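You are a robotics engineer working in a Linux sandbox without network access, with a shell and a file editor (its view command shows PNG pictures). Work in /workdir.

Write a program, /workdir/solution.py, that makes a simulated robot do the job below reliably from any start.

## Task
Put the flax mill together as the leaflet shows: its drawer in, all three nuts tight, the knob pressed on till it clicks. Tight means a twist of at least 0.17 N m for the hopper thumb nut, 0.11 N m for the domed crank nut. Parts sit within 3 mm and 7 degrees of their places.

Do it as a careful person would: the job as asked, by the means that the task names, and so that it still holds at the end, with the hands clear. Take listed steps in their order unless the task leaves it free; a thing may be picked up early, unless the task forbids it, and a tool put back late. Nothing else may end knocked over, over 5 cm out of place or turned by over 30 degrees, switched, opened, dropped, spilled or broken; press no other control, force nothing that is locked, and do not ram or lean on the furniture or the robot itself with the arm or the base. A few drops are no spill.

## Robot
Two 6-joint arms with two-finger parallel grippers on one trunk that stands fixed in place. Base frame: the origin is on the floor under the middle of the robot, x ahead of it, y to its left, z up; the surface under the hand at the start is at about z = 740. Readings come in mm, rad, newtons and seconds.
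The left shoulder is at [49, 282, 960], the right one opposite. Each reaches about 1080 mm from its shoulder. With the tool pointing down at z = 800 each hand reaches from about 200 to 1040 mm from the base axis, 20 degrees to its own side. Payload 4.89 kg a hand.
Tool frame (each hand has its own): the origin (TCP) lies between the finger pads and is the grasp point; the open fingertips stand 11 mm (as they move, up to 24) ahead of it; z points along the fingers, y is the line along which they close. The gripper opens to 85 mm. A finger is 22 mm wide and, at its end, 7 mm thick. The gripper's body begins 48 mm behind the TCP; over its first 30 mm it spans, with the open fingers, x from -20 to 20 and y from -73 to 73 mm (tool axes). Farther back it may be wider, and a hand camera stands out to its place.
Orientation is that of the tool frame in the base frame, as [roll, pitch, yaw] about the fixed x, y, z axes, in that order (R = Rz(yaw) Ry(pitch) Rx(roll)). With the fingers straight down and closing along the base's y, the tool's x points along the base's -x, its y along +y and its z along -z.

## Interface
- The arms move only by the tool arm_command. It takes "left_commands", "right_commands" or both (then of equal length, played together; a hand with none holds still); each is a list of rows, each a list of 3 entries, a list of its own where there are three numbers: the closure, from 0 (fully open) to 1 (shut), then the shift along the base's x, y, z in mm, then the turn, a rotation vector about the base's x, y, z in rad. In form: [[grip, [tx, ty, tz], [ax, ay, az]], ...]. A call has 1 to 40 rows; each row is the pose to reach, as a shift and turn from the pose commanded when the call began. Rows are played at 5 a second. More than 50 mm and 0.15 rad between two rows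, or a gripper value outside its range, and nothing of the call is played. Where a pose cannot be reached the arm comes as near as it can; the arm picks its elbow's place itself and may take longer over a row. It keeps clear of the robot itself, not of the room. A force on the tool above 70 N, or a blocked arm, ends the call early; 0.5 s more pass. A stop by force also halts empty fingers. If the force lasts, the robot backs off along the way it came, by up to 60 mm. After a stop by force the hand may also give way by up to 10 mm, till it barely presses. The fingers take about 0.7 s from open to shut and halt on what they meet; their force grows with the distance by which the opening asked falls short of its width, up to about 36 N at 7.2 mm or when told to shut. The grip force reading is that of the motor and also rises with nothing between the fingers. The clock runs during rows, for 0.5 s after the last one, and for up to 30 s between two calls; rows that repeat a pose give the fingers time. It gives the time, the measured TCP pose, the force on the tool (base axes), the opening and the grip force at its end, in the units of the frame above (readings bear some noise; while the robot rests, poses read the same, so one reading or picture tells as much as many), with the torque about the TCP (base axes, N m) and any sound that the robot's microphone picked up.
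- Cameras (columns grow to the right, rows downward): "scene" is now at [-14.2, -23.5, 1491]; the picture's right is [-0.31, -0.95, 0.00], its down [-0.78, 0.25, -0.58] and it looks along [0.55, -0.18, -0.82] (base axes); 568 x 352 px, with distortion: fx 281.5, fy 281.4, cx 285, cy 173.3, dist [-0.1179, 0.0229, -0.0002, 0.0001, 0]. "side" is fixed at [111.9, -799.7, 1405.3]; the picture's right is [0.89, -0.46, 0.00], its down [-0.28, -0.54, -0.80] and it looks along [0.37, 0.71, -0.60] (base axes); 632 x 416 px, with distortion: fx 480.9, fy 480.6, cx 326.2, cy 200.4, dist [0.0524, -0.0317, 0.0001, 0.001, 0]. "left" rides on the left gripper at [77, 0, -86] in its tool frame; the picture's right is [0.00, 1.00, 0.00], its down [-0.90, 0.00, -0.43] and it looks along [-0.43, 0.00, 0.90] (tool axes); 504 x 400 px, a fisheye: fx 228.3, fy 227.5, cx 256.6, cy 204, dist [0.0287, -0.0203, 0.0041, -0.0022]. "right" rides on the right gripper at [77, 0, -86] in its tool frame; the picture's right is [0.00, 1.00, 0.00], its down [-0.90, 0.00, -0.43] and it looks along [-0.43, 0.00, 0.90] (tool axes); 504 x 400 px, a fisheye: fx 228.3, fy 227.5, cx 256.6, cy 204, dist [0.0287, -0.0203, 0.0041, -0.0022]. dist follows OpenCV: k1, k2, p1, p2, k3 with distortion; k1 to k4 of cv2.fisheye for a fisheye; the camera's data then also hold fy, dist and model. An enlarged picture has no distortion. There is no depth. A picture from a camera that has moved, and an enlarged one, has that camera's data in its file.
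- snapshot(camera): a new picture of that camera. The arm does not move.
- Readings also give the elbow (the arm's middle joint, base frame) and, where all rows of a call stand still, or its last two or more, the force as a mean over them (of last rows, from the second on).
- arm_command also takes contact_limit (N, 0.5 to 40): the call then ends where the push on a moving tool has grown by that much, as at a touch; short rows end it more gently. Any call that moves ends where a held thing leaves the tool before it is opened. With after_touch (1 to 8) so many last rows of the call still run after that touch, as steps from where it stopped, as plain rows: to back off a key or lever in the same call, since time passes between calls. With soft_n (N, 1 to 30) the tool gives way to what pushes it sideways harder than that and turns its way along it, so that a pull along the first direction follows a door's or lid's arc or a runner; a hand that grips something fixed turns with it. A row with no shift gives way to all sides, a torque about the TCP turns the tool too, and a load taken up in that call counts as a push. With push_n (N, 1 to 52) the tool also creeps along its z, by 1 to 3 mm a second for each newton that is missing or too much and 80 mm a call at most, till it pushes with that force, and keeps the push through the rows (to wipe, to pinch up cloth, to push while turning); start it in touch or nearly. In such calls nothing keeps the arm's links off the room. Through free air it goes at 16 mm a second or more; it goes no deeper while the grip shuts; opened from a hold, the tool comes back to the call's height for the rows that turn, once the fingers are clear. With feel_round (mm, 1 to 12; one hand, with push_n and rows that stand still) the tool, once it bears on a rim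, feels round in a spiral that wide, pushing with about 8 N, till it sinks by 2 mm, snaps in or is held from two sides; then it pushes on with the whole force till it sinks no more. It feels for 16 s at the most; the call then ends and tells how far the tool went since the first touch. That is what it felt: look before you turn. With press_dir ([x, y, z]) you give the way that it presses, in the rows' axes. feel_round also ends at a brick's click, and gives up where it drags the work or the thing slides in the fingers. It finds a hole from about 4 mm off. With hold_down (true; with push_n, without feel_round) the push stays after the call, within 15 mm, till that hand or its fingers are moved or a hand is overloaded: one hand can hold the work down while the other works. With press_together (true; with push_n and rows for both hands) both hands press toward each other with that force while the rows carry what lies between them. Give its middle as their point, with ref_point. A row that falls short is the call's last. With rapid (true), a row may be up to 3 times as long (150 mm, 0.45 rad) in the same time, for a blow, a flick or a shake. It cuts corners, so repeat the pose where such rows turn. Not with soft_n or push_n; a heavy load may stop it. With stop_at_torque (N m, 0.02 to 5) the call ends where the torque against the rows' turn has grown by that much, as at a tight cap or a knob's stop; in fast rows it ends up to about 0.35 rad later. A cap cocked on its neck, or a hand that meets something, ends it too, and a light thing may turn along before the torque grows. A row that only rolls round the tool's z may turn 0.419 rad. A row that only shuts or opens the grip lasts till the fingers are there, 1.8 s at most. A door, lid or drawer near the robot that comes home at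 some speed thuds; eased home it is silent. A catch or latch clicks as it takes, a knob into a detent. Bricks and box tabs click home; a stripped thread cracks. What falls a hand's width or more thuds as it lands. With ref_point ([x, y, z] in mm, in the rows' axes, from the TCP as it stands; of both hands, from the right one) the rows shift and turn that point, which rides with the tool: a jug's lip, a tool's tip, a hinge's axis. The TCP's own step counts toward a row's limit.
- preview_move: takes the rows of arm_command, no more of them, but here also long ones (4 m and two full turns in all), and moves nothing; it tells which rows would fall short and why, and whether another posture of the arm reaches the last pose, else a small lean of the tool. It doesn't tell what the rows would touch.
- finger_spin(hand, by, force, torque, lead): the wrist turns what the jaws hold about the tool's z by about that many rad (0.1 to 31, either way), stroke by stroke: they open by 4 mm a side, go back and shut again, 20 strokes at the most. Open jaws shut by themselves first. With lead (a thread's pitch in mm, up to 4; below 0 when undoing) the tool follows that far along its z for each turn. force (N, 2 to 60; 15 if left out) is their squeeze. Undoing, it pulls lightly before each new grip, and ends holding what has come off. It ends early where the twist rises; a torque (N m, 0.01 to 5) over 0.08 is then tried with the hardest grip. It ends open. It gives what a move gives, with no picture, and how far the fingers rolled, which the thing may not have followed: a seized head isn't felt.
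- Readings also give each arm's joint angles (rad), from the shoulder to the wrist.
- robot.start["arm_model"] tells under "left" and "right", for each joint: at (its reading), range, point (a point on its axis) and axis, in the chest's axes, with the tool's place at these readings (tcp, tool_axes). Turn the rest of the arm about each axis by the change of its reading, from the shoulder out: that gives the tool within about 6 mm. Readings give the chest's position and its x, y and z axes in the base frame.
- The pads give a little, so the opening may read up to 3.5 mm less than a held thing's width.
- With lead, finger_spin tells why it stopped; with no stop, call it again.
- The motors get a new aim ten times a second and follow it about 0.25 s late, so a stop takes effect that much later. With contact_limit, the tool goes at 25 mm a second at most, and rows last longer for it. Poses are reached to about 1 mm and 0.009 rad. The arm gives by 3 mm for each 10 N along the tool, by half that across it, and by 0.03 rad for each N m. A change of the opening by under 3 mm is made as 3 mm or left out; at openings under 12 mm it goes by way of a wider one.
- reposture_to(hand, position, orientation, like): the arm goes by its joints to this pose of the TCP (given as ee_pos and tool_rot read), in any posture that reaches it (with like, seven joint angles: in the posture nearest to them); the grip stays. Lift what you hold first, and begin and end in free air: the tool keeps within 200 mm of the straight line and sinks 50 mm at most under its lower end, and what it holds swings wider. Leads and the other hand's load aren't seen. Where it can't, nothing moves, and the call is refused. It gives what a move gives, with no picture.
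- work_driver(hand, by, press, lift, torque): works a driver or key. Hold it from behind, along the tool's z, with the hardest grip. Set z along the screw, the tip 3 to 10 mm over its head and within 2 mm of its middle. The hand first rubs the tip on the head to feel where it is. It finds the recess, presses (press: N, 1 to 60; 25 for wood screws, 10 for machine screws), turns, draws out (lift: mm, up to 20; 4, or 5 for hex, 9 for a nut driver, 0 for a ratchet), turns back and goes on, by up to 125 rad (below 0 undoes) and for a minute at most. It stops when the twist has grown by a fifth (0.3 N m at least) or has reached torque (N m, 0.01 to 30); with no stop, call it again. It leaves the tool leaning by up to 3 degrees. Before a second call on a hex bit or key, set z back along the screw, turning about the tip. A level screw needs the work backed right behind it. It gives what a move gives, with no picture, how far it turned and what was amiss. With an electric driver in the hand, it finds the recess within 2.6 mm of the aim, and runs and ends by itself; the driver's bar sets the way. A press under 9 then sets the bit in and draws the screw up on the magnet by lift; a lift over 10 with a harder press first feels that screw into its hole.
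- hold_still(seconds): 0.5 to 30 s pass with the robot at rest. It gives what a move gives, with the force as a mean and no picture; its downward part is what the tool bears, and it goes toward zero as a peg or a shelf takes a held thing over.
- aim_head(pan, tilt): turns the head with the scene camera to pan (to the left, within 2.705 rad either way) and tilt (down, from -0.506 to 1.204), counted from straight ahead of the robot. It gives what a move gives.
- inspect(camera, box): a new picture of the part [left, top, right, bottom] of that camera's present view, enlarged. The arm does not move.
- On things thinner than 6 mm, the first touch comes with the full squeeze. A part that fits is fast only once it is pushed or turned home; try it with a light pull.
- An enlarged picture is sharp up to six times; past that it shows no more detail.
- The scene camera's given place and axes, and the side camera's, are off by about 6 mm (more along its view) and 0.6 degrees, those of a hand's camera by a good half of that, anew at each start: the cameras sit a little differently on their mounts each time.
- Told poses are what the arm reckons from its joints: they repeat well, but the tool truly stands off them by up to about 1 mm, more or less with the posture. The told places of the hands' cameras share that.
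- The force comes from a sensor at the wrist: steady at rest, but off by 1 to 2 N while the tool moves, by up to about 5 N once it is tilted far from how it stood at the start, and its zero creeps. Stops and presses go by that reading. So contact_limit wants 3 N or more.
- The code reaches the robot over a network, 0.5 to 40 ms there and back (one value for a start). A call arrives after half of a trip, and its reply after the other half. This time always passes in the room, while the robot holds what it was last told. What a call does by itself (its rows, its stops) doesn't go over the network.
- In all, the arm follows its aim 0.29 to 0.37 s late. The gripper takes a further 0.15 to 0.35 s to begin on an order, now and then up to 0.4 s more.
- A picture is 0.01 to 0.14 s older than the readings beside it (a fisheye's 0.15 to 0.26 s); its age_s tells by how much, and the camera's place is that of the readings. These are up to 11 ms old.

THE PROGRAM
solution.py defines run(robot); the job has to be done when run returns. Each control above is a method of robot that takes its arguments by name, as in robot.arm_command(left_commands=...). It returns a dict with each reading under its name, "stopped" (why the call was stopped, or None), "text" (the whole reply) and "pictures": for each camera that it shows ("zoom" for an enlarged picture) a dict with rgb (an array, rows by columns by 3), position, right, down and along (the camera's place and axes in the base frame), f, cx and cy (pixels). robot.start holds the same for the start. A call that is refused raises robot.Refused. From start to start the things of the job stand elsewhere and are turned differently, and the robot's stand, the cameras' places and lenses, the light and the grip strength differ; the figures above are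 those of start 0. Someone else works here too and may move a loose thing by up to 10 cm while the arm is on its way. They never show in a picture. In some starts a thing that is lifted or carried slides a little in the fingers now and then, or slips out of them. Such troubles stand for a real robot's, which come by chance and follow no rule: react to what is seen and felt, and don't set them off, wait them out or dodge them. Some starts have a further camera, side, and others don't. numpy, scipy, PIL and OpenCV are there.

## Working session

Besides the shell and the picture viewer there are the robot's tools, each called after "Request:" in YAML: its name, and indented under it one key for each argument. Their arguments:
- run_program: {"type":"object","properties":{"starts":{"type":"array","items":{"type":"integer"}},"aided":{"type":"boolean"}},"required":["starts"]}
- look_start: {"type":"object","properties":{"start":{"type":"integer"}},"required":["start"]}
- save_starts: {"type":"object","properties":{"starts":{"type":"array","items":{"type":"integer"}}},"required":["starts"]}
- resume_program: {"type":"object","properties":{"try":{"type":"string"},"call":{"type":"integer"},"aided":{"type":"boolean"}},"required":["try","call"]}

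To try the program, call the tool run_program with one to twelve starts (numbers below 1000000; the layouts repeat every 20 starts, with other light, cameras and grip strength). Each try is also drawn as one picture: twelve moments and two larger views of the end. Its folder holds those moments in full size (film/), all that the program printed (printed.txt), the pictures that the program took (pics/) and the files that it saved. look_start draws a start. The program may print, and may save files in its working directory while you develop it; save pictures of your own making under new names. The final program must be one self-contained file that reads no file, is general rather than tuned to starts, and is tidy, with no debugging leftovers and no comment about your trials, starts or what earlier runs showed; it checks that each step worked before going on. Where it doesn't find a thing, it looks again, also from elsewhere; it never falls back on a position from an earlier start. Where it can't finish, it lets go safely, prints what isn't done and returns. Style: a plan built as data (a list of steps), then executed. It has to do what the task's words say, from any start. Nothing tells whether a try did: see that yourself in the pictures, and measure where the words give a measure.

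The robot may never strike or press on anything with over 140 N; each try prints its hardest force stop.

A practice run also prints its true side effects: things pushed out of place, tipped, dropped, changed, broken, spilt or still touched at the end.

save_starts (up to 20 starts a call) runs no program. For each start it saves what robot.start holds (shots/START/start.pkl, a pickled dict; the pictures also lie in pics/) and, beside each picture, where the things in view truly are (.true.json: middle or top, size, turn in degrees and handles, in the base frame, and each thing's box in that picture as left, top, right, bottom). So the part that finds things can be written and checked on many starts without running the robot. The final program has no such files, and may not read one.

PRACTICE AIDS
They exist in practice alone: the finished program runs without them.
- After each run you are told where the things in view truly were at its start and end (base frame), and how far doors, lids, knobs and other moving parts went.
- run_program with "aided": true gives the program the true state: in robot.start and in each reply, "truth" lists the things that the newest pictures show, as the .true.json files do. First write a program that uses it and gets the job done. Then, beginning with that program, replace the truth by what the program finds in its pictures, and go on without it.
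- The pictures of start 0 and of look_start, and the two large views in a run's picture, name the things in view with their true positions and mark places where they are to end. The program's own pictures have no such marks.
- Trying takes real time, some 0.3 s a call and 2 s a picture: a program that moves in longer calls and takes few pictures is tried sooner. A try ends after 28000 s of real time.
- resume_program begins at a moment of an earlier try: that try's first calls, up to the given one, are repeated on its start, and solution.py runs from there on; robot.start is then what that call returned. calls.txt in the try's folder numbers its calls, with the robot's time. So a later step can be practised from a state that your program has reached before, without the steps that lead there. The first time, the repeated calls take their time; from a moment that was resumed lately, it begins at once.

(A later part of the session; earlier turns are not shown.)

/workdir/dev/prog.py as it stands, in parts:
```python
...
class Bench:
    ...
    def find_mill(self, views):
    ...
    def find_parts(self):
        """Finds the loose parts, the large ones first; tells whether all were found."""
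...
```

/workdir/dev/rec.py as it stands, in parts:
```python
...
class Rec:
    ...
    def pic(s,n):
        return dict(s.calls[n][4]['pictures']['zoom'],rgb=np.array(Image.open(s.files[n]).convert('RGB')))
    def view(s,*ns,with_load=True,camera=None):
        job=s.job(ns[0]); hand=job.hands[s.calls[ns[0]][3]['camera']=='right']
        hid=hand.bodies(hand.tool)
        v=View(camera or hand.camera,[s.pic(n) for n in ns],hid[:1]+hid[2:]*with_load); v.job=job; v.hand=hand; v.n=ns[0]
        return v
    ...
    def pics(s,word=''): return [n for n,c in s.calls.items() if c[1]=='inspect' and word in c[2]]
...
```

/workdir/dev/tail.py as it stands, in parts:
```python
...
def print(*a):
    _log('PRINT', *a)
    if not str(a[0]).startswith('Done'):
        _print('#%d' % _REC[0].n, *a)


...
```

```bash
cd /workdir; cat src/f_job.py
```

```text
# ---------------------------------------------------------------- the assembly

@dataclass(frozen=True)
class Seat:
    """Where a part goes: its place in the body's frame, the part that takes it, and how far
    above that place it may first touch."""
    place: tuple
    host: str
    lead: float


class Job(Bench):

    def get_bearings(self):
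        """Finds the body, calibrates both cameras on it, tells its front from its back, finds the rest."""
        self.body.frame = None
        views = self.overlook() + self.overlook(660, 150)
        if not self.find_mill(views):
            raise Trouble('the body is not to be seen')
        front, back = sum(self.set_up_camera(hand) for hand in self.hands)
        if abs(front - back) < 0.1:
            raise Trouble('the slot is not to be seen')
        self.body.frame = self.body.frame @ turn(z=pi * (back > front))
        self.look_round(views)

    def fetch(self, thing, goal, merit=lambda hand, hold: 0):
        """Picks a thing up with a hand that also reaches the goal; gives that hand."""
        for _ in range(5):
            if thing.frame is None:
                raise Trouble(f'the {thing.kind} is not to be seen')
            hand = self.hand_for(thing.middle, goal)
            if max(hand.strain(thing.middle), hand.strain(goal)) > hand.REACH:
                self.move_aside(thing, self.body.middle)
            elif self.pick(hand, thing, lambda hold: merit(hand, hold)):
                return hand
        raise Trouble(f'the {thing.kind} could not be picked up')

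    def keep_clear(self):
        """The room that loose things must stay out of: the drawer's way in, and the body's way back."""
        if self.things['drawer'].fitted:
            return []
        frames = [self.body.frame @ shift(y=y) for y in np.linspace(0, self.setback(), 3)]
        return [(LANE, frames[-1])] + [(self.body.shape, frame) for frame in frames if self.setback()]

    def move_aside(self, thing, near):
        hand = self.hand_for(thing.middle)
        if self.pick(hand, thing):
            self.put_down(hand, near, self.keep_clear())

    # ---- the drawer

    def setback(self):
        """How far the body has to go backward for the drawer to come in past the leaflet."""
        leaflet = [(self.leaflet.shape, self.leaflet.frame)] if self.leaflet.frame is not None else []
        for back in range(0, 181, 5):
            frame = self.body.frame @ shift(y=back)
            if clearance([(LANE, frame)], leaflet) > (12 if back else 5) and apply(frame, [0, -133, 0])[0] > 240:
                return back
        raise Trouble('there is no room for the drawer in front of the body')

    def make_room(self):
        drawer = self.things['drawer']
        for _ in range(12):
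            room = self.keep_clear()
            in_the_way = [t for t in self.loose() if t.frame is not None
                          and clearance([(t.shape, t.frame)], room[t is drawer:]) < 6]
            if in_the_way:
                thing = max(in_the_way, key=lambda t: t.top)
                self.move_aside(thing, thing.middle)
            elif self.setback():
                self.draw_body_back()
            else:
                return
        raise Trouble('the way to the slot stays blocked')

    def draw_body_back(self):
        """Takes the body by the wall of its pocket and slides it backward."""
        hand = self.use(self.hand_for(self.body.middle))
        grasp = self.grasp_for(hand, self.body)
        offside = inv(self.body.frame) @ grasp[0]
        self.travel(hand, self.above(hand, grasp[0]), grasp[1])
        self.sight_mill(hand)
        goal = self.body.frame @ shift(y=self.setback()) @ offside
        hand.move(shift(z=18) @ self.body.frame @ offside)
        self.grab(hand, self.body, self.body.frame @ offside)
        hand.move(goal, contact_limit=25)
        self.release(hand, 8)
        hand.move(self.above(hand, hand.aim), rest=2)
        self.sight_mill(hand)

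    def slide_in(self, name):
        drawer, mouth = self.things[name], shift(y=-52 - 92, z=12.8)
        self.make_room()

        def merit(hand, hold):
            tool = self.body.frame @ shift(y=-4) @ mouth @ inv(hold)
            fits = hand.can_turn_to(tool) and clearance(hand.bodies(tool, 70), self.bodies(drawer)) > 4
            return 6 * (hold[0, 1] < 0) if fits else -np.inf

        hand = self.fetch(drawer, (self.body.frame @ mouth)[:3, 3], merit)
        self.inspect_host(hand, self.body, self.body.frame @ shift(y=-4) @ mouth)
        for x, z in ((0, 0), (0, 1.2), (0, -1), (1.2, 0), (-1.2, 0), (0, 2.4)):
            def tool(y):
                return self.body.frame @ shift(x, y, z) @ mouth @ inv(hand.hold)

            if not x and not z:
                hand.move(shift(z=95) @ tool(-5))
                hand.move(shift(z=45) @ tool(-5))
                if hand.move(tool(-7), contact_limit=5, rest=2):
                    raise Trouble('something lies in front of the slot')
            self.sight_load(hand)
            hand.move(tool(-3), tool(56), contact_limit=6)
            if (inv(self.body.frame @ mouth) @ drawer.frame)[1, 3] > 45:
                break
            hand.move(tool(-7), rest=2)
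        else:
            raise Trouble('the drawer does not go into the slot')
        self.release(hand, 14)
        drawer.fitted = True
        drawer.frame = self.body.frame @ shift(y=(inv(self.body.frame) @ drawer.frame)[1, 3], z=12)

    def push_home(self, name):
        drawer, hand = self.things[name], self.use(self.hand_for(self.things[name].middle))
        if not apart(hand.tool, drawer.frame) < 30:
            hand = self.use(self.hand_for(drawer.middle))

        def tools(y):
            return [self.body.frame @ pose([0, y - 28 - 11, 24 + fingertip(0)], yaw) @ DOWN for yaw in (-pi / 2, pi / 2)]

        start = (inv(self.body.frame) @ drawer.frame)[1, 3] - 7
        k = max((0, 1), key=lambda k: 9 * hand.can_turn_to(tools(start)[k])
                + clearance(hand.bodies(tools(start)[k], 0), self.bodies(), 5) + k / 2)
        self.travel(hand, self.above(hand, tools(start)[k]), rest=0)
        hand.open(0)
        hand.move(shift(z=25) @ tools(start)[k])
        if hand.move(tools(start)[k], contact_limit=5):
            raise Trouble('something lies in front of the drawer')
        hand.move(tools(-52 + 3)[k], contact_limit=5)
        drawer.frame = self.body.frame @ shift(y=min((inv(self.body.frame) @ hand.tool)[1, 3] + 39, -52), z=12)
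        hand.move(shift(*-5 * self.body.frame[:3, 1]) @ hand.aim, self.above(hand, tools(-80)[k]), rest=2)
        hand.open(60)
        view = self.sight_mill(hand)
        home = self.body.frame @ shift(y=-52, z=12)
        drawer.frame = match([view], drawer.shape, drawer.frame, 6, 0, self.bodies(drawer))[1]
        if (inv(home) @ drawer.frame)[1, 3] < -1.8:
            raise Trouble('the drawer is not home yet')
        drawer.frame = home

    # ---- parts that go on from above

    def inspect_host(self, hand, host, seat):
        """Brings the load over its seat, a little to one side, and measures the mill and the host."""
        hover = self.above(hand, seat @ inv(hand.hold))
        rest = self.bodies(host)

        def outlook(offset):
            tool = hover @ shift(*offset)
            if clearance(hand.bodies(tool), self.bodies()) < 8 or not hand.can_turn_to(tool):
                return -1
            eye, own = (tool @ LENS)[:3, 3], hand.bodies(tool)
            points = apply(host.frame, host.shape.edges(apply(inv(host.frame), eye))[0][:, 0])
            seen = visible(points, eye, [(host.shape, host.frame), own[0], own[2], *rest])
            return seen.sum() * (1 - norm(offset) / 400)

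        offsets = [(-35, 0), (-35, 45), (-35, -45), (0, 60), (0, -60), (-80, 0), (30, 0), (0, 0)]
        self.travel(hand, hover @ shift(*max(offsets, key=outlook)))
        view = self.sight_mill(hand)
        rest = self.bodies(host)
        if host is self.body:
            self.mill_is_at(refine([view], host.shape, host.frame, (1, 1, 0, 0, 0, 0.02), FINE, rest))
            return
        view = hand.look(apply(host.frame, [0, 0, host.shape.high[2] - 10]) if host.kind != 'crank' else host.middle,
                         host.shape.radius + 10)
        frame = match([view], host.shape, host.frame, 2, 0.5 if host.kind == 'spindle' else 0.3, rest)[1]
        host.frame = refine([view], host.shape, frame, HOST_PLAY[host.kind], FINE, rest)

    def seats(self, thing, seat):
        """The upright poses in which a part may sit on its seat."""
        host, period = self.things[seat.host], thing.shape.period
        place = apply(self.body.frame, seat.place)
        if thing.kind == 'knob':
            place = apply(host.frame, [CRANK_ARM, 0, 25]) - [0, 0, seat.lead]
        elif host is not self.body:
            place[:2] = apply(host.frame, [0, 0, host.shape.high[2]])[:2]
        if thing.kind == 'spindle':
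            return [pose(place, self.toward_blocker() + k * period) for k in range(4)]
        if thing.kind == 'crank':
            return [pose(place, self.toward_blocker() + wrap(yaw_of(host.frame) - self.toward_blocker(), pi / 2))]
        return [pose(place, yaw_of(self.body.frame) + yaw) for yaw in np.arange(0, 2 * pi - 0.01, period or pi / 12)]

    def put_on(self, name, seat, keep=False):
        thing, host = self.things[name], self.things[seat.host]

        def rating(hand, hold, frame):
            tool = frame @ inv(hold)
            if not hand.can_turn_to(tool):
                return -np.inf
            gap = clearance(hand.bodies(tool, GRIPS[thing.kind].width + 10), self.bodies(thing, host), 6)
            return gap - 0.5 * abs(hand.wrist(tool) - (hand.wrist(hand.tool) if hand.load else 0))

        def merit(hand, hold):
            return max(rating(hand, hold, frame) for frame in self.seats(thing, seat)) if thing.shape.period else 0

        hand = self.fetch(thing, self.seats(thing, seat)[0][:3, 3], merit)
        if keep:
            start = self.stroke(hand, thing, self.seats(thing, seat)[0])[0]
            chosen = min(self.seats(thing, seat), key=lambda f: abs(hand.wrist(f @ inv(hand.hold)) - start + 0.15))
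        else:
            chosen = max(self.seats(thing, seat), key=lambda frame: rating(hand, hand.hold, frame))
        for attempt in range(3):
            self.inspect_host(hand, host, chosen)
            chosen = min(self.seats(thing, seat), key=lambda frame: abs(wrap(yaw_of(frame) - yaw_of(chosen))))
            if self.lower(hand, chosen, seat.lead):
                break
        else:
            raise Trouble(f'the {name} does not go down to its place')
        thing.fitted = True
        if not keep:
            self.release(hand)
            thing.frame = chosen

    def lower(self, hand, goal, lead):
        """Lowers the load onto its seat; tells whether it got all the way down."""
        def tool(z, yaw=0.0):
            return shift(z=z) @ goal @ turn(z=yaw) @ inv(hand.hold)

        def height():
            return (hand.load.frame - goal)[2, 3]

        hand.move(shift(z=max(0, (hand.aim - tool(0))[2, 3] - 2)) @ tool(0), tool(lead + 9), rest=2)
        self.sight_load(hand)
        hand.move(tool(lead + 3), tool(-3), contact_limit=5)
        for yaw in TWISTS.get(hand.load.kind, ()):
            if height() > 2:
                over = height() + 2
                hand.move(shift(z=2) @ hand.aim, tool(over, yaw))
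                hand.move(tool(-3, yaw), contact_limit=5)
        if height() > 2:
            hand.move(hand.aim, rest=2, push_n=6, feel_round=3)
            hand.move(shift(z=-height() - 3) @ hand.aim, contact_limit=5)
        return height() < 2

    # ---- nuts

    def blocker(self):
        """The hand that holds the crank still while the other one turns the domed nut."""
        nut = self.things['domed nut']
        place = self.body.middle if nut.frame is None or nut.fitted else nut.middle
        holder = [hand for hand in self.hands if hand.load is nut]
        return self.other(holder[0] if holder else self.hand_for(place, self.body.middle))

    def toward_blocker(self):
        x, y = self.blocker().base - self.body.frame[:2, 3]
        return np.arctan2(y, x)

    def fork(self):
        """The tool pose at which open fingers stand on both sides of the crank's end."""
        frame = pose(apply(self.body.frame, [0, 0, 146]), yaw_of(self.things['crank'].frame) + pi)
        return frame @ shift(-66) @ DOWN @ turn(y=-0.68) @ shift(z=-23)

    def stroke(self, hand, nut, frame):
        """The wrist angles from which and to which a hand can turn a nut clockwise without touching."""
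        grip = GRIPS[nut.kind]
        tool = shift(*frame[:3, 3]) @ shift(z=-6) @ grip.tools()[0]
        others = self.bodies(nut, self.things['spindle' if nut.kind == 'domed nut' else 'body'])
        if nut.kind == 'domed nut':
            others = self.other(hand).bodies(self.fork(), 36) + self.bodies(*self.fitted())
        wrists = np.arange(-hand.WRIST_RANGE + 0.1, hand.WRIST_RANGE - 0.05, 0.06)
        free = [clearance(hand.bodies(turn_about(tool, w - hand.wrist(tool)), grip.width + 8), others, 4) > 1.5
                for w in wrists]
        bounds = np.flatnonzero(np.diff(np.r_[0, free, 0])).reshape(-1, 2)
        first, last = max(bounds, key=lambda b: b[1] - b[0], default=(0, 0))
        if last - first < 12:
            raise Trouble(f'there is no room to turn the {nut.kind}')
        return wrists[last - 1], wrists[first]

    def tighten(self, name, twist):
        nut = self.things[name]
        hand = next((h for h in self.hands if h.load is nut), None) or self.retake(nut)
        start, end = self.stroke(hand, nut, nut.frame)
        blocker = self.other(hand) if nut.kind == 'domed nut' else None
        if blocker:
            self.travel(blocker, self.fork() @ shift(z=-70), 36, rest=0)
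            if blocker.move(self.fork(), contact_limit=6):
                raise Trouble('the fingers do not get round the crank')
        Screwing(hand, nut, start, end).run(twist)
        if blocker:
            blocker.move(blocker.aim @ shift(z=-70))
            self.park(blocker)

    def retake(self, thing):
        hand = self.use(self.other(self.blocker()) if thing.kind == 'domed nut' else self.hand_for(thing.middle))
        grasp = self.grasp_for(hand, thing)
        offside = inv(thing.frame) @ grasp[0]
        self.travel(hand, self.above(hand, grasp[0]) @ shift(-35), grasp[1])
        self.sight_mill(hand)
        hand.move(self.above(hand, thing.frame @ offside), shift(z=25) @ thing.frame @ offside)
        self.grab(hand, thing, thing.frame @ offside)
        return hand

    # ---- the knob

    def press_on(self, name):
        knob = self.things[name]
        hand = self.use(min(self.hands, key=lambda h: apart(h.tool, knob.frame)))
        tool = pose(apply(knob.frame, [0, 0, 32.6]) + [0, 0, fingertip(0)], rot=hand.tool[:3, :3])
        hand.move(shift(z=14) @ tool)
        hand.open(0)
        hand.move(shift(z=-20) @ tool, contact_limit=3)
        for _ in range(22):
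            hand.rise(-1.5, contact_limit=30)
            if hand.heard or hand.force[2] > 32:
                break
        clicked = hand.heard
        hand.move(self.above(hand, hand.aim))
        if not clicked:
            raise Trouble('the knob did not click')

    def finish(self):
        for hand in self.hands:
            self.park(hand)


TWISTS = {'ring': (0.07, -0.07), 'crank': (0.25, -0.25, 0.5, -0.5)}
HOST_PLAY = {'spindle': (0.3, 0.3, 0, 0.02, 0.02, 0.1), 'bush': (1, 1, 0, 0, 0, 0), 'crank': (0.7, 0.7, 0.3, 0.03, 0.08, 0.1)}


class Screwing:
    """Turns a nut down its thread, stroke by stroke, between two angles of the wrist."""

    PITCH, DEPTH, MOST_TURNS, GIVE = 1.0, 6.0, 10, 0.1

    def __init__(self, hand, nut, start, end):
        self.hand, self.nut, self.start, self.end = hand, nut, start, end
        self.width = GRIPS[nut.kind].width
        self.shut, self.open = closure_for(self.width - 8), closure_for(self.width + 7.5)
        self.turns = 0.0

    def left(self, tool):
        return self.hand.wrist(tool) - self.end

    def roll(self, rows, closure, angle):
        """Adds rows that turn the hand clockwise by an angle; shut fingers follow the thread down."""
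        n = int(abs(angle) / Hand.ROW_ROLL) + 1
        turns = angle / (2 * pi) * (closure != self.open)
        sink = turns * self.PITCH * ((self.nut.frame - rows[-1][1] @ self.hand.hold)[2, 3] < self.DEPTH)
        for _ in range(n):
            rows.append((closure, rows[-1][1] @ shift(z=sink / n) @ turn(z=angle / n)))
        self.turns += turns

    def regrip(self, rows):
        rows.append((self.open, rows[-1][1]))
        self.roll(rows, self.open, self.hand.wrist(rows[-1][1]) - self.start)
        rows.append((self.shut, rows[-1][1]))

    def catch_thread(self):
        """Makes the first stroke about the nut's axis, and then brings the hand onto that axis."""
        hand, axis = self.hand, self.hand.hold[:3, 3]
        hand.move(shift(z=-0.3) @ turn_about(hand.aim, -np.clip(self.left(hand.aim), 0, 2), axis), stop_at_torque=0.12)
        hand.open(self.width + 7.5)
        hand.move(shift(*(apply(hand.aim, axis) - hand.aim[:3, 3])[:2]) @ hand.aim)

    def spin(self):
        """Makes a few quick strokes; tells whether the twist rose."""
        hand = self.hand
        rows = [(self.open, shift(*np.clip(self.GIVE * hand.force[:2], -1, 1)) @ hand.aim)]
        while len(rows) + 2 * (self.start - self.end) / Hand.ROW_ROLL + 4 < Hand.ROWS or len(rows) == 1:
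            self.regrip(rows)
            self.roll(rows, self.shut, self.left(rows[-1][1]))
        return hand.play(rows, stop_at_torque=0.11)

    def pull_tight(self, twist):
        """Goes on in short steps, feeling the twist after each; tells whether the nut is tight."""
        hand, felt = self.hand, [0.0]
        while len(felt) < (30 if max(felt) > 0.1 else 9):
            rows = [(1.0, hand.aim)]
            if len(felt) == 1 or self.left(hand.aim) < 0.1:
                self.regrip(rows)
                del rows[0]
            self.roll(rows, 1.0, 0.05 if felt[-1] > twist - 0.08 else 0.1)
            hand.play(rows)
            felt.append(hand.torque[2])
            if sum(f > twist + 0.04 for f in felt) == 3:
                return True
        return False

    def run(self, twist):
        self.catch_thread()
        while not (self.spin() and self.pull_tight(twist)):
            if self.turns > self.MOST_TURNS and not self.pull_tight(twist):
                raise Trouble(f'the {self.nut.kind} does not get tight')
        self.hand.open(self.width + 9)
        self.nut.frame = shift(z=-self.DEPTH) @ self.nut.frame


@dataclass(frozen=True)
class Step:
    what: str
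    action: object
    details: tuple = ()


PLAN = [
    Step('find the parts', Job.get_bearings),
    Step('slide the drawer into its slot', Job.slide_in, ('drawer',)),
    Step('push the drawer home', Job.push_home, ('drawer',)),
    Step('seat the burr ring', Job.put_on, ('ring', Seat((0, 0, 68), 'body', 12))),
    Step('stand the spindle in the ring', Job.put_on, ('spindle', Seat((0, 0, 68), 'body', 22))),
    Step('put the hopper on', Job.put_on, ('hopper', Seat((0, 0, 80), 'body', 92))),
    Step('start the first thumb nut', Job.put_on, ('thumb nut', Seat((STUDS[0], 0, 92), 'body', 7), True)),
    Step('tighten the first thumb nut', Job.tighten, ('thumb nut', 0.17)),
    Step('start the second thumb nut', Job.put_on, ('second thumb nut', Seat((STUDS[1], 0, 92), 'body', 7), True)),
    Step('tighten the second thumb nut', Job.tighten, ('second thumb nut', 0.17)),
    Step('put the flanged bush in', Job.put_on, ('bush', Seat((0, 0, 121), 'spindle', 51))),
    Step('put the cover on', Job.put_on, ('cover', Seat((0, 0, 132), 'bush', 40))),
    Step('put the spacer collar on', Job.put_on, ('collar', Seat((0, 0, 142), 'spindle', 30))),
    Step('put the crank on', Job.put_on, ('crank', Seat((0, 0, 152.5), 'spindle', 19.5))),
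    Step('start the domed nut', Job.put_on, ('domed nut', Seat((0, 0, 168), 'spindle', 4), True)),
    Step('tighten the domed nut', Job.tighten, ('domed nut', 0.11)),
    Step('set the knob on its pin', Job.put_on, ('knob', Seat((CRANK_ARM, 0, 163), 'crank', 14.5))),
    Step('press the knob till it clicks', Job.press_on, ('knob',)),
    Step('take the hands away', Job.finish),
]
ATTEMPTS = 3


def recover(job, step):
    for hand in job.hands:
        if hand.load.fitted if hand.load else hand.opening > 3 and hand.closure > closure_for(hand.opening - 3):
            job.release(hand)
        hand.move(job.above(hand, hand.aim))
    if step is not PLAN[0]:
        job.look_round()
    for hand in job.hands:
        if hand.load:
            job.put_down(job.use(hand), job.body.middle, job.keep_clear())


def run(robot):
    job = Job(robot)
    for k, step in enumerate(PLAN):
        for attempt in range(ATTEMPTS):
            try:
                if attempt:
                    recover(job, step)
                step.action(job, *step.details)
                print(f'Done: {step.what}.')
                break
            except (Trouble, robot.Refused) as trouble:
                print(f'Trying to {step.what}: {trouble}.')
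        else:
            print('Not done: ' + '; '.join(s.what for s in PLAN[k:]) + '.')
            return
```

```bash
cd /workdir; cat dev/tail.py dev/build.py dev/rec.py dev/lg.py dev/x_fast.py; ls runs | tail -30
```

```text
# ================================================================ DEV TAIL
import pickle, time, base64, zlib, traceback, sys
np.set_printoptions(precision=1, suppress=True, linewidth=200)
RESUME = None
STOP_AFTER = None
_NAME = {'mill body': 'body', 'meal drawer': 'drawer', 'burr ring': 'ring', 'burr spindle': 'spindle', 'mill hopper': 'hopper', 'flanged bush': 'bush', 'hopper cover': 'cover', 'spacer collar': 'collar', 'mill crank': 'crank', 'hopper thumb nut': 'thumb nut', 'domed crank nut': 'domed nut', 'crank knob': 'knob', 'leaflet': 'leaflet'}
_OFF = {'crank': shift(-35.3), 'drawer': shift(y=-32), 'leaflet': turn(z=pi / 2) @ shift(-96.5)}
_LOG, _CALLS, _JOB, _TRUTH = [], [], [], {}


def _log(*a):
    _LOG.append(' '.join(str(x) for x in a))


def _fmt(F):
    return 'None' if F is None else '%s y%.1f t%.1f' % (F[:3, 3], np.degrees(yaw_of(F)), np.degrees(tilt_of(F)))


def _state(job, full=False):
    names = {id(t): n for n, t in job.things.items()}
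    s = {'things': {n: {k: v for k, v in vars(t).items()} for n, t in job.things.items()}, 'hands': []}
    for h in job.hands:
        d = {k: v for k, v in vars(h).items() if k not in ('robot', 'lens', 'camera', 'load', 'text', 'arm')}
        d.update(_load=names.get(id(h.load)), _cam=dict(vars(h.camera)))
        s['hands'].append(d)
    s['job'] = {k: v for k, v in vars(job).items() if k not in ('hands', 'things', 'leaflet', 'body', 'survey', 'robot')}
    if full and job.survey is not None:
        s['inland'] = np.minimum(job.survey.inland, 255).astype(np.uint8)
    return pickle.loads(pickle.dumps(s))


def _restore(job, s, readings=False):
    for n, d in s['things'].items():
        vars(job.things[n]).update(d)
    for h, d in zip(job.hands, s['hands']):
        vars(h).update({k: v for k, v in d.items() if k[0] != '_' and (readings or k not in ('tool', 'opening', 'force', 'torque'))})
        h.load = job.things.get(d['_load'])
        vars(h.camera).update(d['_cam'])
    vars(job).update(s['job'])
    if 'inland' in s:
        job.survey = Survey.__new__(Survey)
        job.survey.inland = s['inland'].astype(float)


def _vs(thing):
    if thing.frame is None:
        return thing.kind + ' None'
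    out = '%s %s' % (thing.kind, _fmt(thing.frame))
    ts = _TRUTH.get(thing.kind)
    if ts:
        Fs = [(pose(t['centre'][:2] + [t['foot_top_z'][0]], np.radians(t['yaw'])) @ _OFF.get(thing.kind, np.eye(4)), t) for t in ts[1]]
        F, t = min(Fs, key=lambda f: apart(f[0], thing.frame))
        per = thing.shape.period
        out += ' ERR %s y%.1f tt%s%s' % ((thing.frame - F)[:3, 3], np.degrees(wrap(yaw_of(thing.frame) - yaw_of(F), per)) if per else 0, t.get('tilt'), '' if ts[0] == _REC[0].n else ' (old)')
    return out


def _truehold(h):
    ts = h.load and _TRUTH.get(h.load.kind)
    if not ts:
        return ''
    t = min(ts[1], key=lambda t: norm(np.array(t['centre']) - h.tool[:3, 3]))
    return 'HOLD %s' % apply(inv(h.tool), t['centre'])


class _Recorder:
    def __init__(s, robot, first):
        s._r, s.start, s.Refused, s.n, s.cpu = robot, robot.start, robot.Refused, first, time.process_time()
        s.clock = robot.start['clock']

    def __getattr__(s, name):
        def call(**kw):
            s.n += 1
            where = '>'.join(f.name for f in traceback.extract_stack()[:-1] if f.name not in ('call', 'run', 'w', 'play', '<module>', '<listcomp>', '<genexpr>', 'pictures', 'act', 'carry_out', 'move', 'look', 'use', 'fetch', 'put_on', 'slide_in', 'get_bearings') and f.filename == _FILE)
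            state = _state(_JOB[0]) if name == 'inspect' else None
            cpu = time.process_time() - s.cpu
            try:
                r = getattr(s._r, name)(**kw)
            except s.Refused as e:
                _log('#%d' % s.n, where, 'REFUSED', e)
                s.n -= 1
                raise
            s.cpu = time.process_time()
            s.clock = r.get('clock', s.clock)
            light = {k: v for k, v in r.items() if k not in ('pictures', 'text', 'arm_model')}
            light['pictures'] = {c: {k: v for k, v in p.items() if k != 'rgb'} for c, p in (r.get('pictures') or {}).items()}
            _CALLS.append((s.n, name, where, kw, light, state))
            t = r.get('truth') or []
            t = t.get('things', t) if isinstance(t, dict) else t
            if name == 'inspect':
                for k in set(x['name'] for x in t if x['name'] in _NAME):
                    _TRUTH[_NAME[k]] = (s.n, [x for x in t if x['name'] == k])
            line = '#%d t%.0f%s %s' % (s.n, s.clock, ' cpu%.0f' % cpu if cpu > 3 else '', where)
            if name == 'preview_move':
                if 'short' in r['text']:
                    _log(line, r['text'][:150])
                return r
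            if name == 'inspect':
                _log(line, 'PIC', kw['camera'][0], kw['box'])
                return r
            for side in ('left', 'right'):
                if side + '_commands' in kw or kw.get('hand') == side:
                    T = pose(r[side + '_ee_pos'], rot=Rotation.from_euler('xyz', r[side + '_tool_rot']).as_matrix())
                    line += ' %s%d %s y%.0f o%.1f F%s T%s' % (side[0].upper(), len(kw.get(side + '_commands', [])), T[:3, 3], np.degrees(yaw_of(T)), r[side + '_opening'], np.array(r[side + '_ft_force']), np.array2string(np.array(r[side + '_torque']), precision=2))
            line += ''.join(' %s=%s' % (k[:7], v) for k, v in kw.items() if not k.endswith('_commands'))
            extra = [l for l in r['text'].split('\n') if l and not l.startswith(('left_', 'right_', 'chest', 'head ', 'clock', 'truth', 'left joints allow', 'right joints allow'))]
            _log(line, ' | '.join(extra).replace(' hand)', ')').replace('stopped in row', 'STOP').replace('the force on the tool changed by as much as was asked', 'TOUCH').replace("; the commanded pose now lies on the row's line, as far along as the tool got", '')[:260])
            return r
        return call


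_REC, _FILE = [], _log.__code__.co_filename


def _after(cls, name, what):
    if not hasattr(cls, name):
        return
    f = getattr(cls, name)

    def w(self, *a, **k):
        r = f(self, *a, **k)
        _log('   =', name, what(self, r, *a))
        return r
    setattr(cls, name, w)


def _scored(name):
    f = globals()[name]

    def w(*a, **k):
        r = f(*a, **k)
        if len(a[0]) == 1 and len(a[0][0].pictures) == 1:
            _log('     ', name, next((n for n, s in SHAPES.items() if s is a[1]), 'mill'), '%.2f' % r[0], 'moved', (r[1] - a[2])[:3, 3])
        return r
    globals()[name] = w


_scored('match')
_after(Bench, 'sight', lambda s, r, h, t, *a: '%s %s' % (r, _vs(t)))
_after(Bench, 'sight_mill', lambda s, r, *a: _vs(s.body))
_after(Bench, 'sight_load', lambda s, r, h, *a: 'slid %s %s %s' % (np.round(r, 1) if r is not None else r, _vs(h.load), _truehold(h)))
_after(Bench, 'pick', lambda s, r, h, t, *a: '%s score %.2f %s %s' % (r, h.hold_score, _vs(t), _truehold(h)))
_after(Bench, 'set_up_camera', lambda s, r, h: '%s mount %s %s %s' % (np.round(100 * r), h.camera.mount[:3, 3], Rotation.from_matrix(h.camera.mount[:3, :3]).as_rotvec(degrees=True), _vs(s.body)))
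_after(Bench, 'look_round', lambda s, r, *a: '\n' + '\n'.join('        ' + _vs(t) for t in s.things.values()))
_after(Job, 'inspect_host', lambda s, r, h, host, *a: _vs(host))


class _Stop(BaseException):
    pass


_run, _Job, _print = run, Job, print


def print(*a):
    _log('PRINT', *a)
    if not str(a[0]).startswith('Done'):
        _print('#%d' % _REC[0].n, *a)


def run(robot):
    global PLAN
    resume = pickle.loads(zlib.decompress(base64.b64decode(RESUME))) if RESUME else None
    rec = _Recorder(robot, resume['call'] if resume else 0)
    _REC.append(rec)
    if resume:
        rec.start = dict(resume['start'], **{k: v for k, v in robot.start.items() if k not in ('pictures', 'arm_model')})
    start = {k: v for k, v in rec.start.items() if k != 'pictures'}
    start['pictures'] = {c: dict(p, rgb=np.zeros(p['rgb'].shape, np.uint8)) for c, p in rec.start['pictures'].items() if c in ('left', 'right')}
    init, states, last = Job.__init__, {}, [None]

    def w(self, r):
        init(self, r)
        _JOB.append(self)
        if resume:
            _restore(self, resume['state'])
    Job.__init__ = w

    def wrapped(k, step):
        def act(job, *a):
            if k not in states:
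                states[k] = {'call': rec.n, 'state': _state(job, True), 'step': k}
            if STOP_AFTER is not None and k > STOP_AFTER:
                raise _Stop()
            _log('STEP', k, step.what)
            last[0] = k
            return step.action(job, *a)
        return Step(**dict(vars(step), action=act))
    first = resume['step'] if resume else 0
    PLAN = [wrapped(k, s) if k >= first else Step(**dict(vars(s), action=lambda *a: None)) for k, s in enumerate(PLAN)]
    try:
        _run(rec)
    except _Stop:
        pass
    except Exception:
        _log(traceback.format_exc())
        _print(traceback.format_exc()[-700:])
    finally:
        _print('last step', last[0], 'calls', rec.n, 'clock', rec.clock)
        open('log.txt', 'w').write('\n'.join(_LOG) + '\n')
        open('rec.pkl', 'wb').write(zlib.compress(pickle.dumps({'calls': _CALLS, 'states': states, 'start': start})))
"""build.py [final] [stop=K] [resume=RUN:K]"""
import sys,glob,pickle,zlib,base64
src=''.join(open(f).read() for f in sorted(glob.glob('/workdir/src/[a-z]_*.py')))
opt=dict(a.split('=') if '=' in a else (a,1) for a in sys.argv[1:])
if 'final' not in opt:
    tail=open('/workdir/dev/tail.py').read()
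    if 'stop' in opt: tail=tail.replace('STOP_AFTER = None','STOP_AFTER = '+opt['stop'])
    if 'resume' in opt:
        run,k=opt['resume'].split(':')
        d=pickle.loads(zlib.decompress(open(f'/workdir/runs/{run}/rec.pkl','rb').read()))
        s=dict(d['states'][int(k)],start=d['start'])
        tail=tail.replace('RESUME = None','RESUME = %r'%base64.b64encode(zlib.compress(pickle.dumps(s))).decode())
        print('resume',run,'call',s['call'])
    if 'extra' in opt: tail+=open('/workdir/dev/'+opt['extra']).read()
    src+=tail
compile(src,'solution.py','exec')
open('/workdir/solution.py','w').write(src)
from off import *
import zlib,os
from PIL import Image
class FakeRobot:
    def __init__(s,start): s.start=dict(start,text=start.get('text',''))
class Rec:
    def __init__(s,run):
        s.dir='/workdir/runs/'+run; d=pickle.loads(zlib.decompress(open(s.dir+'/rec.pkl','rb').read()))
        s.calls={c[0]:c for c in d['calls']}; s.states=d['states']; s.start=d['start']
        s.files=dict(zip(s.pics()[::-1],sorted(glob.glob(s.dir+'/pics/*_zoom.png'),key=lambda f:-int(os.path.basename(f).split('_')[0]))))
    def job(s,n):
        st=s.calls[n][5]; job=Job(FakeRobot(s.start))
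        for k,d in st['things'].items(): vars(job.things[k]).update(pickle.loads(pickle.dumps(d)))
        for h,d in zip(job.hands,st['hands']):
            vars(h).update({k:v for k,v in d.items() if k[0]!='_'}); h.load=job.things.get(d['_load']); vars(h.camera).update(pickle.loads(pickle.dumps(d['_cam'])))
        vars(job).update(st['job'])
        return job
    def pic(s,n):
        return dict(s.calls[n][4]['pictures']['zoom'],rgb=np.array(Image.open(s.files[n]).convert('RGB')))
    def view(s,*ns,with_load=True,camera=None):
        job=s.job(ns[0]); hand=job.hands[s.calls[ns[0]][3]['camera']=='right']
        hid=hand.bodies(hand.tool)
        v=View(camera or hand.camera,[s.pic(n) for n in ns],hid[:1]+hid[2:]*with_load); v.job=job; v.hand=hand; v.n=ns[0]
        return v
    def truth(s,n,kind,near=None):
        t=s.calls[n][4].get('truth') or []; t=t.get('things',t) if isinstance(t,dict) else t
        Fs=[tframe(x)[1] for x in t if NAME.get(x['name'])==kind]
        if not Fs: return None
        return min(Fs,key=lambda F:apart(F,near)) if near is not None else Fs[0]
    def pics(s,word=''): return [n for n,c in s.calls.items() if c[1]=='inspect' and word in c[2]]
def fmt(F): return '%s y%.1f t%.1f'%(np.round(F[:3,3],1),np.degrees(yaw_of(F)),np.degrees(tilt_of(F)))
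def label(im,t): cv2.putText(im,str(t),(4,16),0,0.55,(0,255,255),1,cv2.LINE_AA); return im
"""lg.py RUN [from] [to]  compact log"""
import sys,re
run=sys.argv[1]; a=int(sys.argv[2]) if len(sys.argv)>2 else 0; b=int(sys.argv[3]) if len(sys.argv)>3 else 9999
n=0
for l in open(f'/workdir/runs/{run}/log.txt'):
    m=re.match(r'#(\d+)',l)
    if m: n=int(m.group(1))
    if a<=n<=b:
        l=re.sub(r' ?(left|right) joints allow a turn about the tool.s z of: \[.*?\]','',l.rstrip())
        l=re.sub(r'\[ +','[',l); l=re.sub(r' +\]',']',l); l=re.sub(r'(?<=\S) +',' ',l)
        if 'T' not in sys.argv[4:]: l=re.sub(r' T\[.*?\]','',l)
        if 'PIC' in l: l=l[:l.index('PIC')+5]
        print(l[:200])

def _quick(self, name, twist):
    hand = next(h for h in self.hands if h.load)
    self.release(hand)
PLAN = [Step(**dict(vars(s), action=_quick)) if s.action is Job.tighten else s for s in PLAN]
007_start3
008_start3
009_start3
010_start3
011_start3
012_start3
013_start3
014_start3
015_start3
016_start3
017_start0
017_start10
017_start13
017_start17
017_start19
017_start7
018_start1
018_start3
018_start5
019_start1
020_start0
020_start13
020_start17
020_start19
020_start2
020_start4
020_start5
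020_start7
020_start8
020_start9
```

```bash
cd /workdir; ls runs/020_start5; tail -5 runs/020_start5/printed.txt; tail -5 runs/020_start5/calls.txt | cut -c1-300; python3 dev/lg.py 020_start5 95 112; nproc; free -g
```

```text
calls.txt
film
film.png
pics
printed.txt
solution.py
#87 Trying to seat the burr ring: there is no room for the fingers at the ring.
105 143.1 s inspect
106 143.2 s inspect
107 143.2 s inspect
108 143.2 s inspect
109 143.3 s inspect
2
               total        used        free      shared  buff/cache   available
Mem:               3           0           3           0           0           3
Swap:              0           0           0Traceback (most recent call last):
  File "/workdir/dev/lg.py", line 5, in <module>
    for l in open(f'/workdir/runs/{run}/log.txt'):
             ~~~~^^^^^^^^^^^^^^^^^^^^^^^^^^^^^^^^
FileNotFoundError: [Errno 2] No such file or directory: '/workdir/runs/020_start5/log.txt'
```

```bash
cd /workdir/dev; cat off.py; cat > mem.py <<'E'
from rec import *
import resource,time
R=Rec('020_start4')
ns=R.pics('overlook'); print(ns, R.pic(ns[0])['rgb'].shape)
def mem(t): print(t, resource.getrusage(resource.RUSAGE_SELF).ru_maxrss//1024,'MB', '%.1f'%time.process_time())
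mem('start')
job=R.job(ns[16])
views=[R.view(*ns[k:k+4]) for k in range(16,32,4)]
mem('views')
job.find_mill(views); mem('mill')
job.find_parts(); mem('parts')
print([list(v.blurred) for v in views])
E
python3 mem.py; ulimit -a | grep -i -E 'mem|virt'; cat /sys/fs/cgroup/memory.max /sys/fs/cgroup/memory.events 2>/dev/null
```

```text
import sys,glob,pickle,time,json
sys.path.insert(0,'/workdir/dev')
src=''.join(open(f).read() for f in sorted(glob.glob('/workdir/src/[a-z]_*.py')))
open('/workdir/dev/prog.py','w').write(src)
from prog import *
import prog
from layouts import layout
np.set_printoptions(precision=2,suppress=True,linewidth=170)
NAME={'mill body':'body','meal drawer':'drawer','burr ring':'ring','burr spindle':'spindle','mill hopper':'hopper','flanged bush':'bush','hopper cover':'cover','spacer collar':'collar','mill crank':'crank','hopper thumb nut':'thumb nut','domed crank nut':'domed nut','crank knob':'knob','leaflet':'leaflet'}
OFF={'crank':shift(-35.3),'drawer':shift(y=-32),'leaflet':turn(z=pi/2)@shift(-96.5)}
def tframe(t):
    k=NAME[t['name']]
    return k,pose(t['centre'][:2]+[t['foot_top_z'][0]],np.radians(t['yaw']))@OFF.get(k,np.eye(4))
def truth(s): return [tframe(t) for t in layout(s%20) if t['name'] in NAME]
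def pview(cam,*files):
    ds=[pickle.load(open('/workdir/runs/'+f+'.pkl','rb')) for f in files]; d=ds[0]
    v=View(cam,[d['pic'] for d in ds],[(fingers(round(d.get('open',85))),pose(d['p'],rot=d['R']))]); v.d=d
    return v
def overlay(v,bodies,S=1.0,k=0,others=None):
    p=v.pictures[k]
    im=cv2.resize((255*(p['rgb'][...,::-1]/255.)**0.8).astype(np.uint8),None,fx=S,fy=S,interpolation=cv2.INTER_CUBIC)
    for sh,F in bodies:
        P,_,_=v.edges(sh,F,[b for b in (bodies if others is None else others) if b[1] is not F]); q=apply(inv(v.frame),P)
        for u in q[:,:2]/q[:,2:]*p['f']+[p['cx'],p['cy']]:
            if abs(u).max()<3000: cv2.circle(im,tuple(int(k) for k in np.round(((u+0.5)*S-0.5)*16)),14,(0,0,255),-1,cv2.LINE_AA,4)
    return im
def sheet(ims,out,cols):
    h=max(i.shape[0] for i in ims); w=max(i.shape[1] for i in ims)
    ims=[np.pad(i,((0,h-i.shape[0]),(0,w-i.shape[1]),(0,0))) for i in ims]
    while len(ims)%cols: ims.append(ims[0]*0)
    cv2.imwrite(out,np.vstack([np.hstack(ims[i:i+cols]) for i in range(0,len(ims),cols)]))
[3, 4, 5, 6, 7, 8, 9, 10, 13, 14, 15, 16, 17, 18, 19, 20, 68, 69, 70, 71, 72, 73, 74, 75, 78, 79, 80, 81, 82, 83, 84, 85] (504, 504, 3)
start 112 MB 0.6
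views 122 MB 0.8
mill 320 MB 3.9
parts 323 MB 12.8
[[(0, 1.0), (1, 2.0), (2, 1.0), (3, 2.0), (0, 2.5), (1, 4.0), (2, 2.5), (3, 4.0), (0, 1.5), (1, 1.0), (1, 1.5), (3, 1.5), (3, 1.0)], [(0, 1.0), (1, 2.0), (2, 1.0), (3, 2.0), (0, 2.5), (1, 4.0), (2, 2.5), (3, 4.0), (0, 1.5), (2, 1.5), (1, 1.0), (3, 1.0)], [(0, 1.5), (1, 2.0), (2, 1.5), (3, 2.0), (0, 3.0), (1, 4.5), (2, 3.0), (3, 4.5), (0, 1.0), (2, 1.0), (1, 2.5), (1, 1.0)], [(0, 1.5), (1, 2.0), (2, 1.5), (3, 2.0), (0, 3.0), (1, 4.5), (2, 3.0), (3, 4.5), (0, 1.0), (2, 1.0), (1, 2.5), (3, 2.5), (1, 1.0), (3, 1.0)]]
max locked memory           (kbytes, -l) 8192
max memory size             (kbytes, -m) unlimited
virtual memory              (kbytes, -v) unlimited
```

```bash
cd /workdir; python3 dev/lg.py 020_start9 92 125; echo ......; python3 dev/lg.py 020_start9 255 275
```

```text
#92 t170 inspect_host>travel R15 [753.5 -49.6 968.6] y51 o6.6 F[-0.4 -0.1 -1.3]
#93 t170 inspect_host>sight_mill PIC r
      match mill 0.41 moved [0. 1.2 0.]
   = sight_mill body [706.4 -10.8 740.] y-87.8 t0.0 ERR [-0.6 1.2 0.] y0.2 tt0
   = inspect_host body [706.2 -10.9 740.] y-87.7 t0.0 ERR [-0.8 1.1 0.] y0.3 tt0
#94 t173 lower R7 [706.8 -10.9 948.8] y52 o6.6 F[0.3 0.3 -1.4]
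#95 t173 lower>sight_load PIC r
   = sight_load slid [8.1 18.7 28.4] spindle [702.8 -15.6 833.3] y56.4 t6.8 ERR [-5.2 -4.6 -5.7] y3.4 tt0 HOLD [-0.8 -0.8 57.8]
#96 t176 lower R4 [702.4 -17.2 937.8] y52 o6.6 F[-0.8 0.2 -0.1] contact=5 STOP 4 (right): TOUCH
#97 t193 lower R3 [701.7 -19.6 935.9] y52 o6.6 F[-0.7 -0.4 3.4] push_n=6 feel_ro=3 the right tool went since the first touch: [-0.7, -2.2, -1.8]
#98 t194 lower R1 [701.2 -19.4 935.8] y52 o6.6 F[-0.7 0.2 0.3] contact=5 STOP 1 (right): TOUCH
#99 t196 cpu38 inspect_host>travel R6 [702.4 -17.1 973.7] y52 o6.6 F[-0.3 0.2 -2.2]
#100 t196 inspect_host>sight_mill PIC r
      match mill 0.40 moved [0. 0. 0.]
   = sight_mill body [706.3 -11.1 740.] y-87.6 t0.0 ERR [-0.7 0.9 0.] y0.4 tt0
   = inspect_host body [706.4 -11. 740.] y-87.7 t0.0 ERR [-0.6 1. 0.] y0.3 tt0
#101 t200 lower R6 [702.4 -17.5 954.3] y52 o6.6 F[-0.4 -0.1 -2.]
#102 t200 lower>sight_load PIC r
PRINT Trying to stand the spindle in the ring: the spindle sits askew in the fingers.
#103 t203 recover L1 [400. 429.6 1089.7] y-0 o54.2 F[-0.2 0.1 -0.1]
#104 t204 recover R1 [702.4 -17.3 974.3] y52 o6.6 F[0.2 -0.3 -2.2]
#105 t208 recover>look_round>overlook R15 [520. -240.2 1189.7] y0 o6.6 F[0.5 0.6 -2.2]
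#106 t211 recover>look_round>overlook L11 [519.9 239.6 1190.1] y-0 o85.0 F[0.3 0.1 0.3]
#107 t211 recover>look_round>overlook PIC l
#108 t211 recover>look_round>overlook PIC l
#109 t211 recover>look_round>overlook PIC l
#110 t211 recover>look_round>overlook PIC l
#111 t211 recover>look_round>overlook PIC r
#112 t211 recover>look_round>overlook PIC r
#113 t211 recover>look_round>overlook PIC r
#114 t211 recover>look_round>overlook PIC r
#115 t216 recover>look_round>overlook L9 [659.8 149.4 1189.9] y-0 o85.0 F[0.1 0. -0.3]
#116 t219 recover>look_round>overlook R9 [660.3 -150.2 1189.9] y0 o6.6 F[0.5 0.4 -2.]
#117 t219 recover>look_round>overlook PIC l
#118 t219 recover>look_round>overlook PIC l
#119 t219 recover>look_round>overlook PIC l
#120 t219 recover>look_round>overlook PIC l
#121 t219 recover>look_round>overlook PIC r
#122 t219 recover>look_round>overlook PIC r
#123 t219 recover>look_round>overlook PIC r
#124 t219 recover>look_round>overlook PIC r
   = look_round
        leaflet [872.9 14.2 740.] y-2.1 t0.0 ERR [2.3 -1.1 0.] y-0.1 tt0 (old)
        body [706.4 -11. 740.] y-87.7 t0.0 ERR [-0.6 1. 0.] y0.3 tt0
        drawer [654.4 -13.2 752.] y-87.7 t0.0 ERR [-0.6 -0. 0.] y0.3 tt0
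        hopper [771.5 322.8 740.] y21.0 t0.0 ERR [-1.5 -0.2 0.] y-0.0 tt0
        cover [588.6 57.7 740.] y-0.0 t0.0 ERR [-1.4 0.7 0.] y0.0 tt0
        crank [541.8 -348.3 740.] y146.7 t0.0 ERR [0.2 -0. 0.] y-0.3 tt0
        ring [706.4 -11. 808.] y-87.7 t0.0 ERR [-1.6 -0. 0.] y0.3 tt0
        spindle [654.1 -149.6 1074.4] y4.6 t6.8 ERR [-8.9 0.4 -4.6] y4.6 tt3
        knob [800.7 24.7 740.] y-0.0 t0.0 ERR [-2.3 -0.3 0.] y0.0 tt0
        collar [789.9 -205. 740.] y-0.0 t0.0 ERR [-0.1 1. 0.] y0.0 tt0
        thumb nut [500.8 113.8 740.] y-0.0 t0.0 ERR [-0.2 -0.2 0.] y0.0 tt0
        bush [581.1 -138. 740.] y-0.0 t0.0 ERR [0.1 0. 0.] y0.0 tt0
        domed nut [588.9 -295. 740.] y-0.0 t0.0 ERR [-0.1 1. 0.] y0.0 tt0
        thumb nut [626.2 -344.8 740.] y-0.0 t0.0 ERR [-0.8 1.2 0.] y0.0 tt0
#125 t245 cpu10 recover>park>travel L9 [399.9 429.8 1089.5] y0 o85.0 F[0.5 0.2 0.3]
......
#255 t480 lower>sight_load PIC r
   = sight_load slid [0.2 45.5 49.] crank [706.1 -11. 920.5] y108.5 t0.1 ERR [0.2 -0.4 0.5] y0.5 tt0 HOLD [10. 0.2 13.4]
#256 t483 lower R4 [698. 13.5 918.4] y-71 o13.6 F[0.4 0.1 -0.3] contact=5 STOP 4 (right): TOUCH
#257 t484 release>open R1 [698.1 13.5 918.4] y-71 o23.4 F[0.2 0.3 -0.2]
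PRINT Done: put the crank on.
STEP 14 start the domed nut
#259 t488 pick>travel R13 [589.1 -315.7 956.3] y-90 o37.4 F[0.5 -0.2 -0.7]
#260 t488 pick>sight PIC r
      match domed nut 0.43 moved [-0.4 -1.1 0.]
      match domed nut 0.42 moved [0. 0. 0.]
   = sight True domed nut [588.6 -296.1 740.] y0.0 t0.0 ERR [-0.4 -0.1 -0.] y0.0 tt0
#262 t491 pick>travel R10 [588.1 -296.3 788.9] y-75 o37.4 F[-0.2 0. -0.9]
#263 t491 pick>sight PIC r
      match domed nut 0.42 moved [0.3 0.7 0.]
      match domed nut 0.42 moved [0. 0. 0.]
   = sight True domed nut [588.8 -295.5 740.] y0.0 t0.0 ERR [-0.2 0.5 -0.] y0.0 tt0
#264 t494 pick>grab R4 [589. -295.5 767.6] y-75 o37.4 F[0.2 0.5 -0.9] contact=5
#265 t495 pick>grab>open R1 [589. -295.5 767.7] y-75 o24.1 F[0.4 0.1 -0.8]
#266 t495 pick PIC r
      match domed nut 0.38 moved [0. 0. 0.]
   = pick True score 0.41 domed nut [588.8 -295.5 740.] y-74.9 t0.0 ERR [-0.2 0.5 0.] y0.0 tt0 HOLD [-0.4 -0.1 18.7]
#267 t500 inspect_host>travel R40 [640. -171.6 959.2] y38 o0.0 F[-0.2 -0.4 -1.2] heard: thud | STOP 22 (right): the held thing left the tool; the commanded pose is now the measured one
PRINT Trying to start the domed nut: the domed nut has left the fingers.
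#268 t502 recover L1 [399.8 429.7 1089.9] y-0 o32.5 F[0.2 0.1 -0.1]
#269 t502 recover R1 [640. -171.5 959.3] y38 o0.0 F[-0.2 -0.4 -1.]
#270 t506 recover>look_round>overlook R12 [519.6 -240.1 1189.9] y-0 o85.0 F[0.3 1.4 -0.4]
#271 t509 recover>look_round>overlook L11 [520.2 239.5 1189.8] y-0 o84.7 F[0.3 0.4 0.]
#272 t509 recover>look_round>overlook PIC l
#273 t509 recover>look_round>overlook PIC l
#274 t509 recover>look_round>overlook PIC l
#275 t509 recover>look_round>overlook PIC l
```

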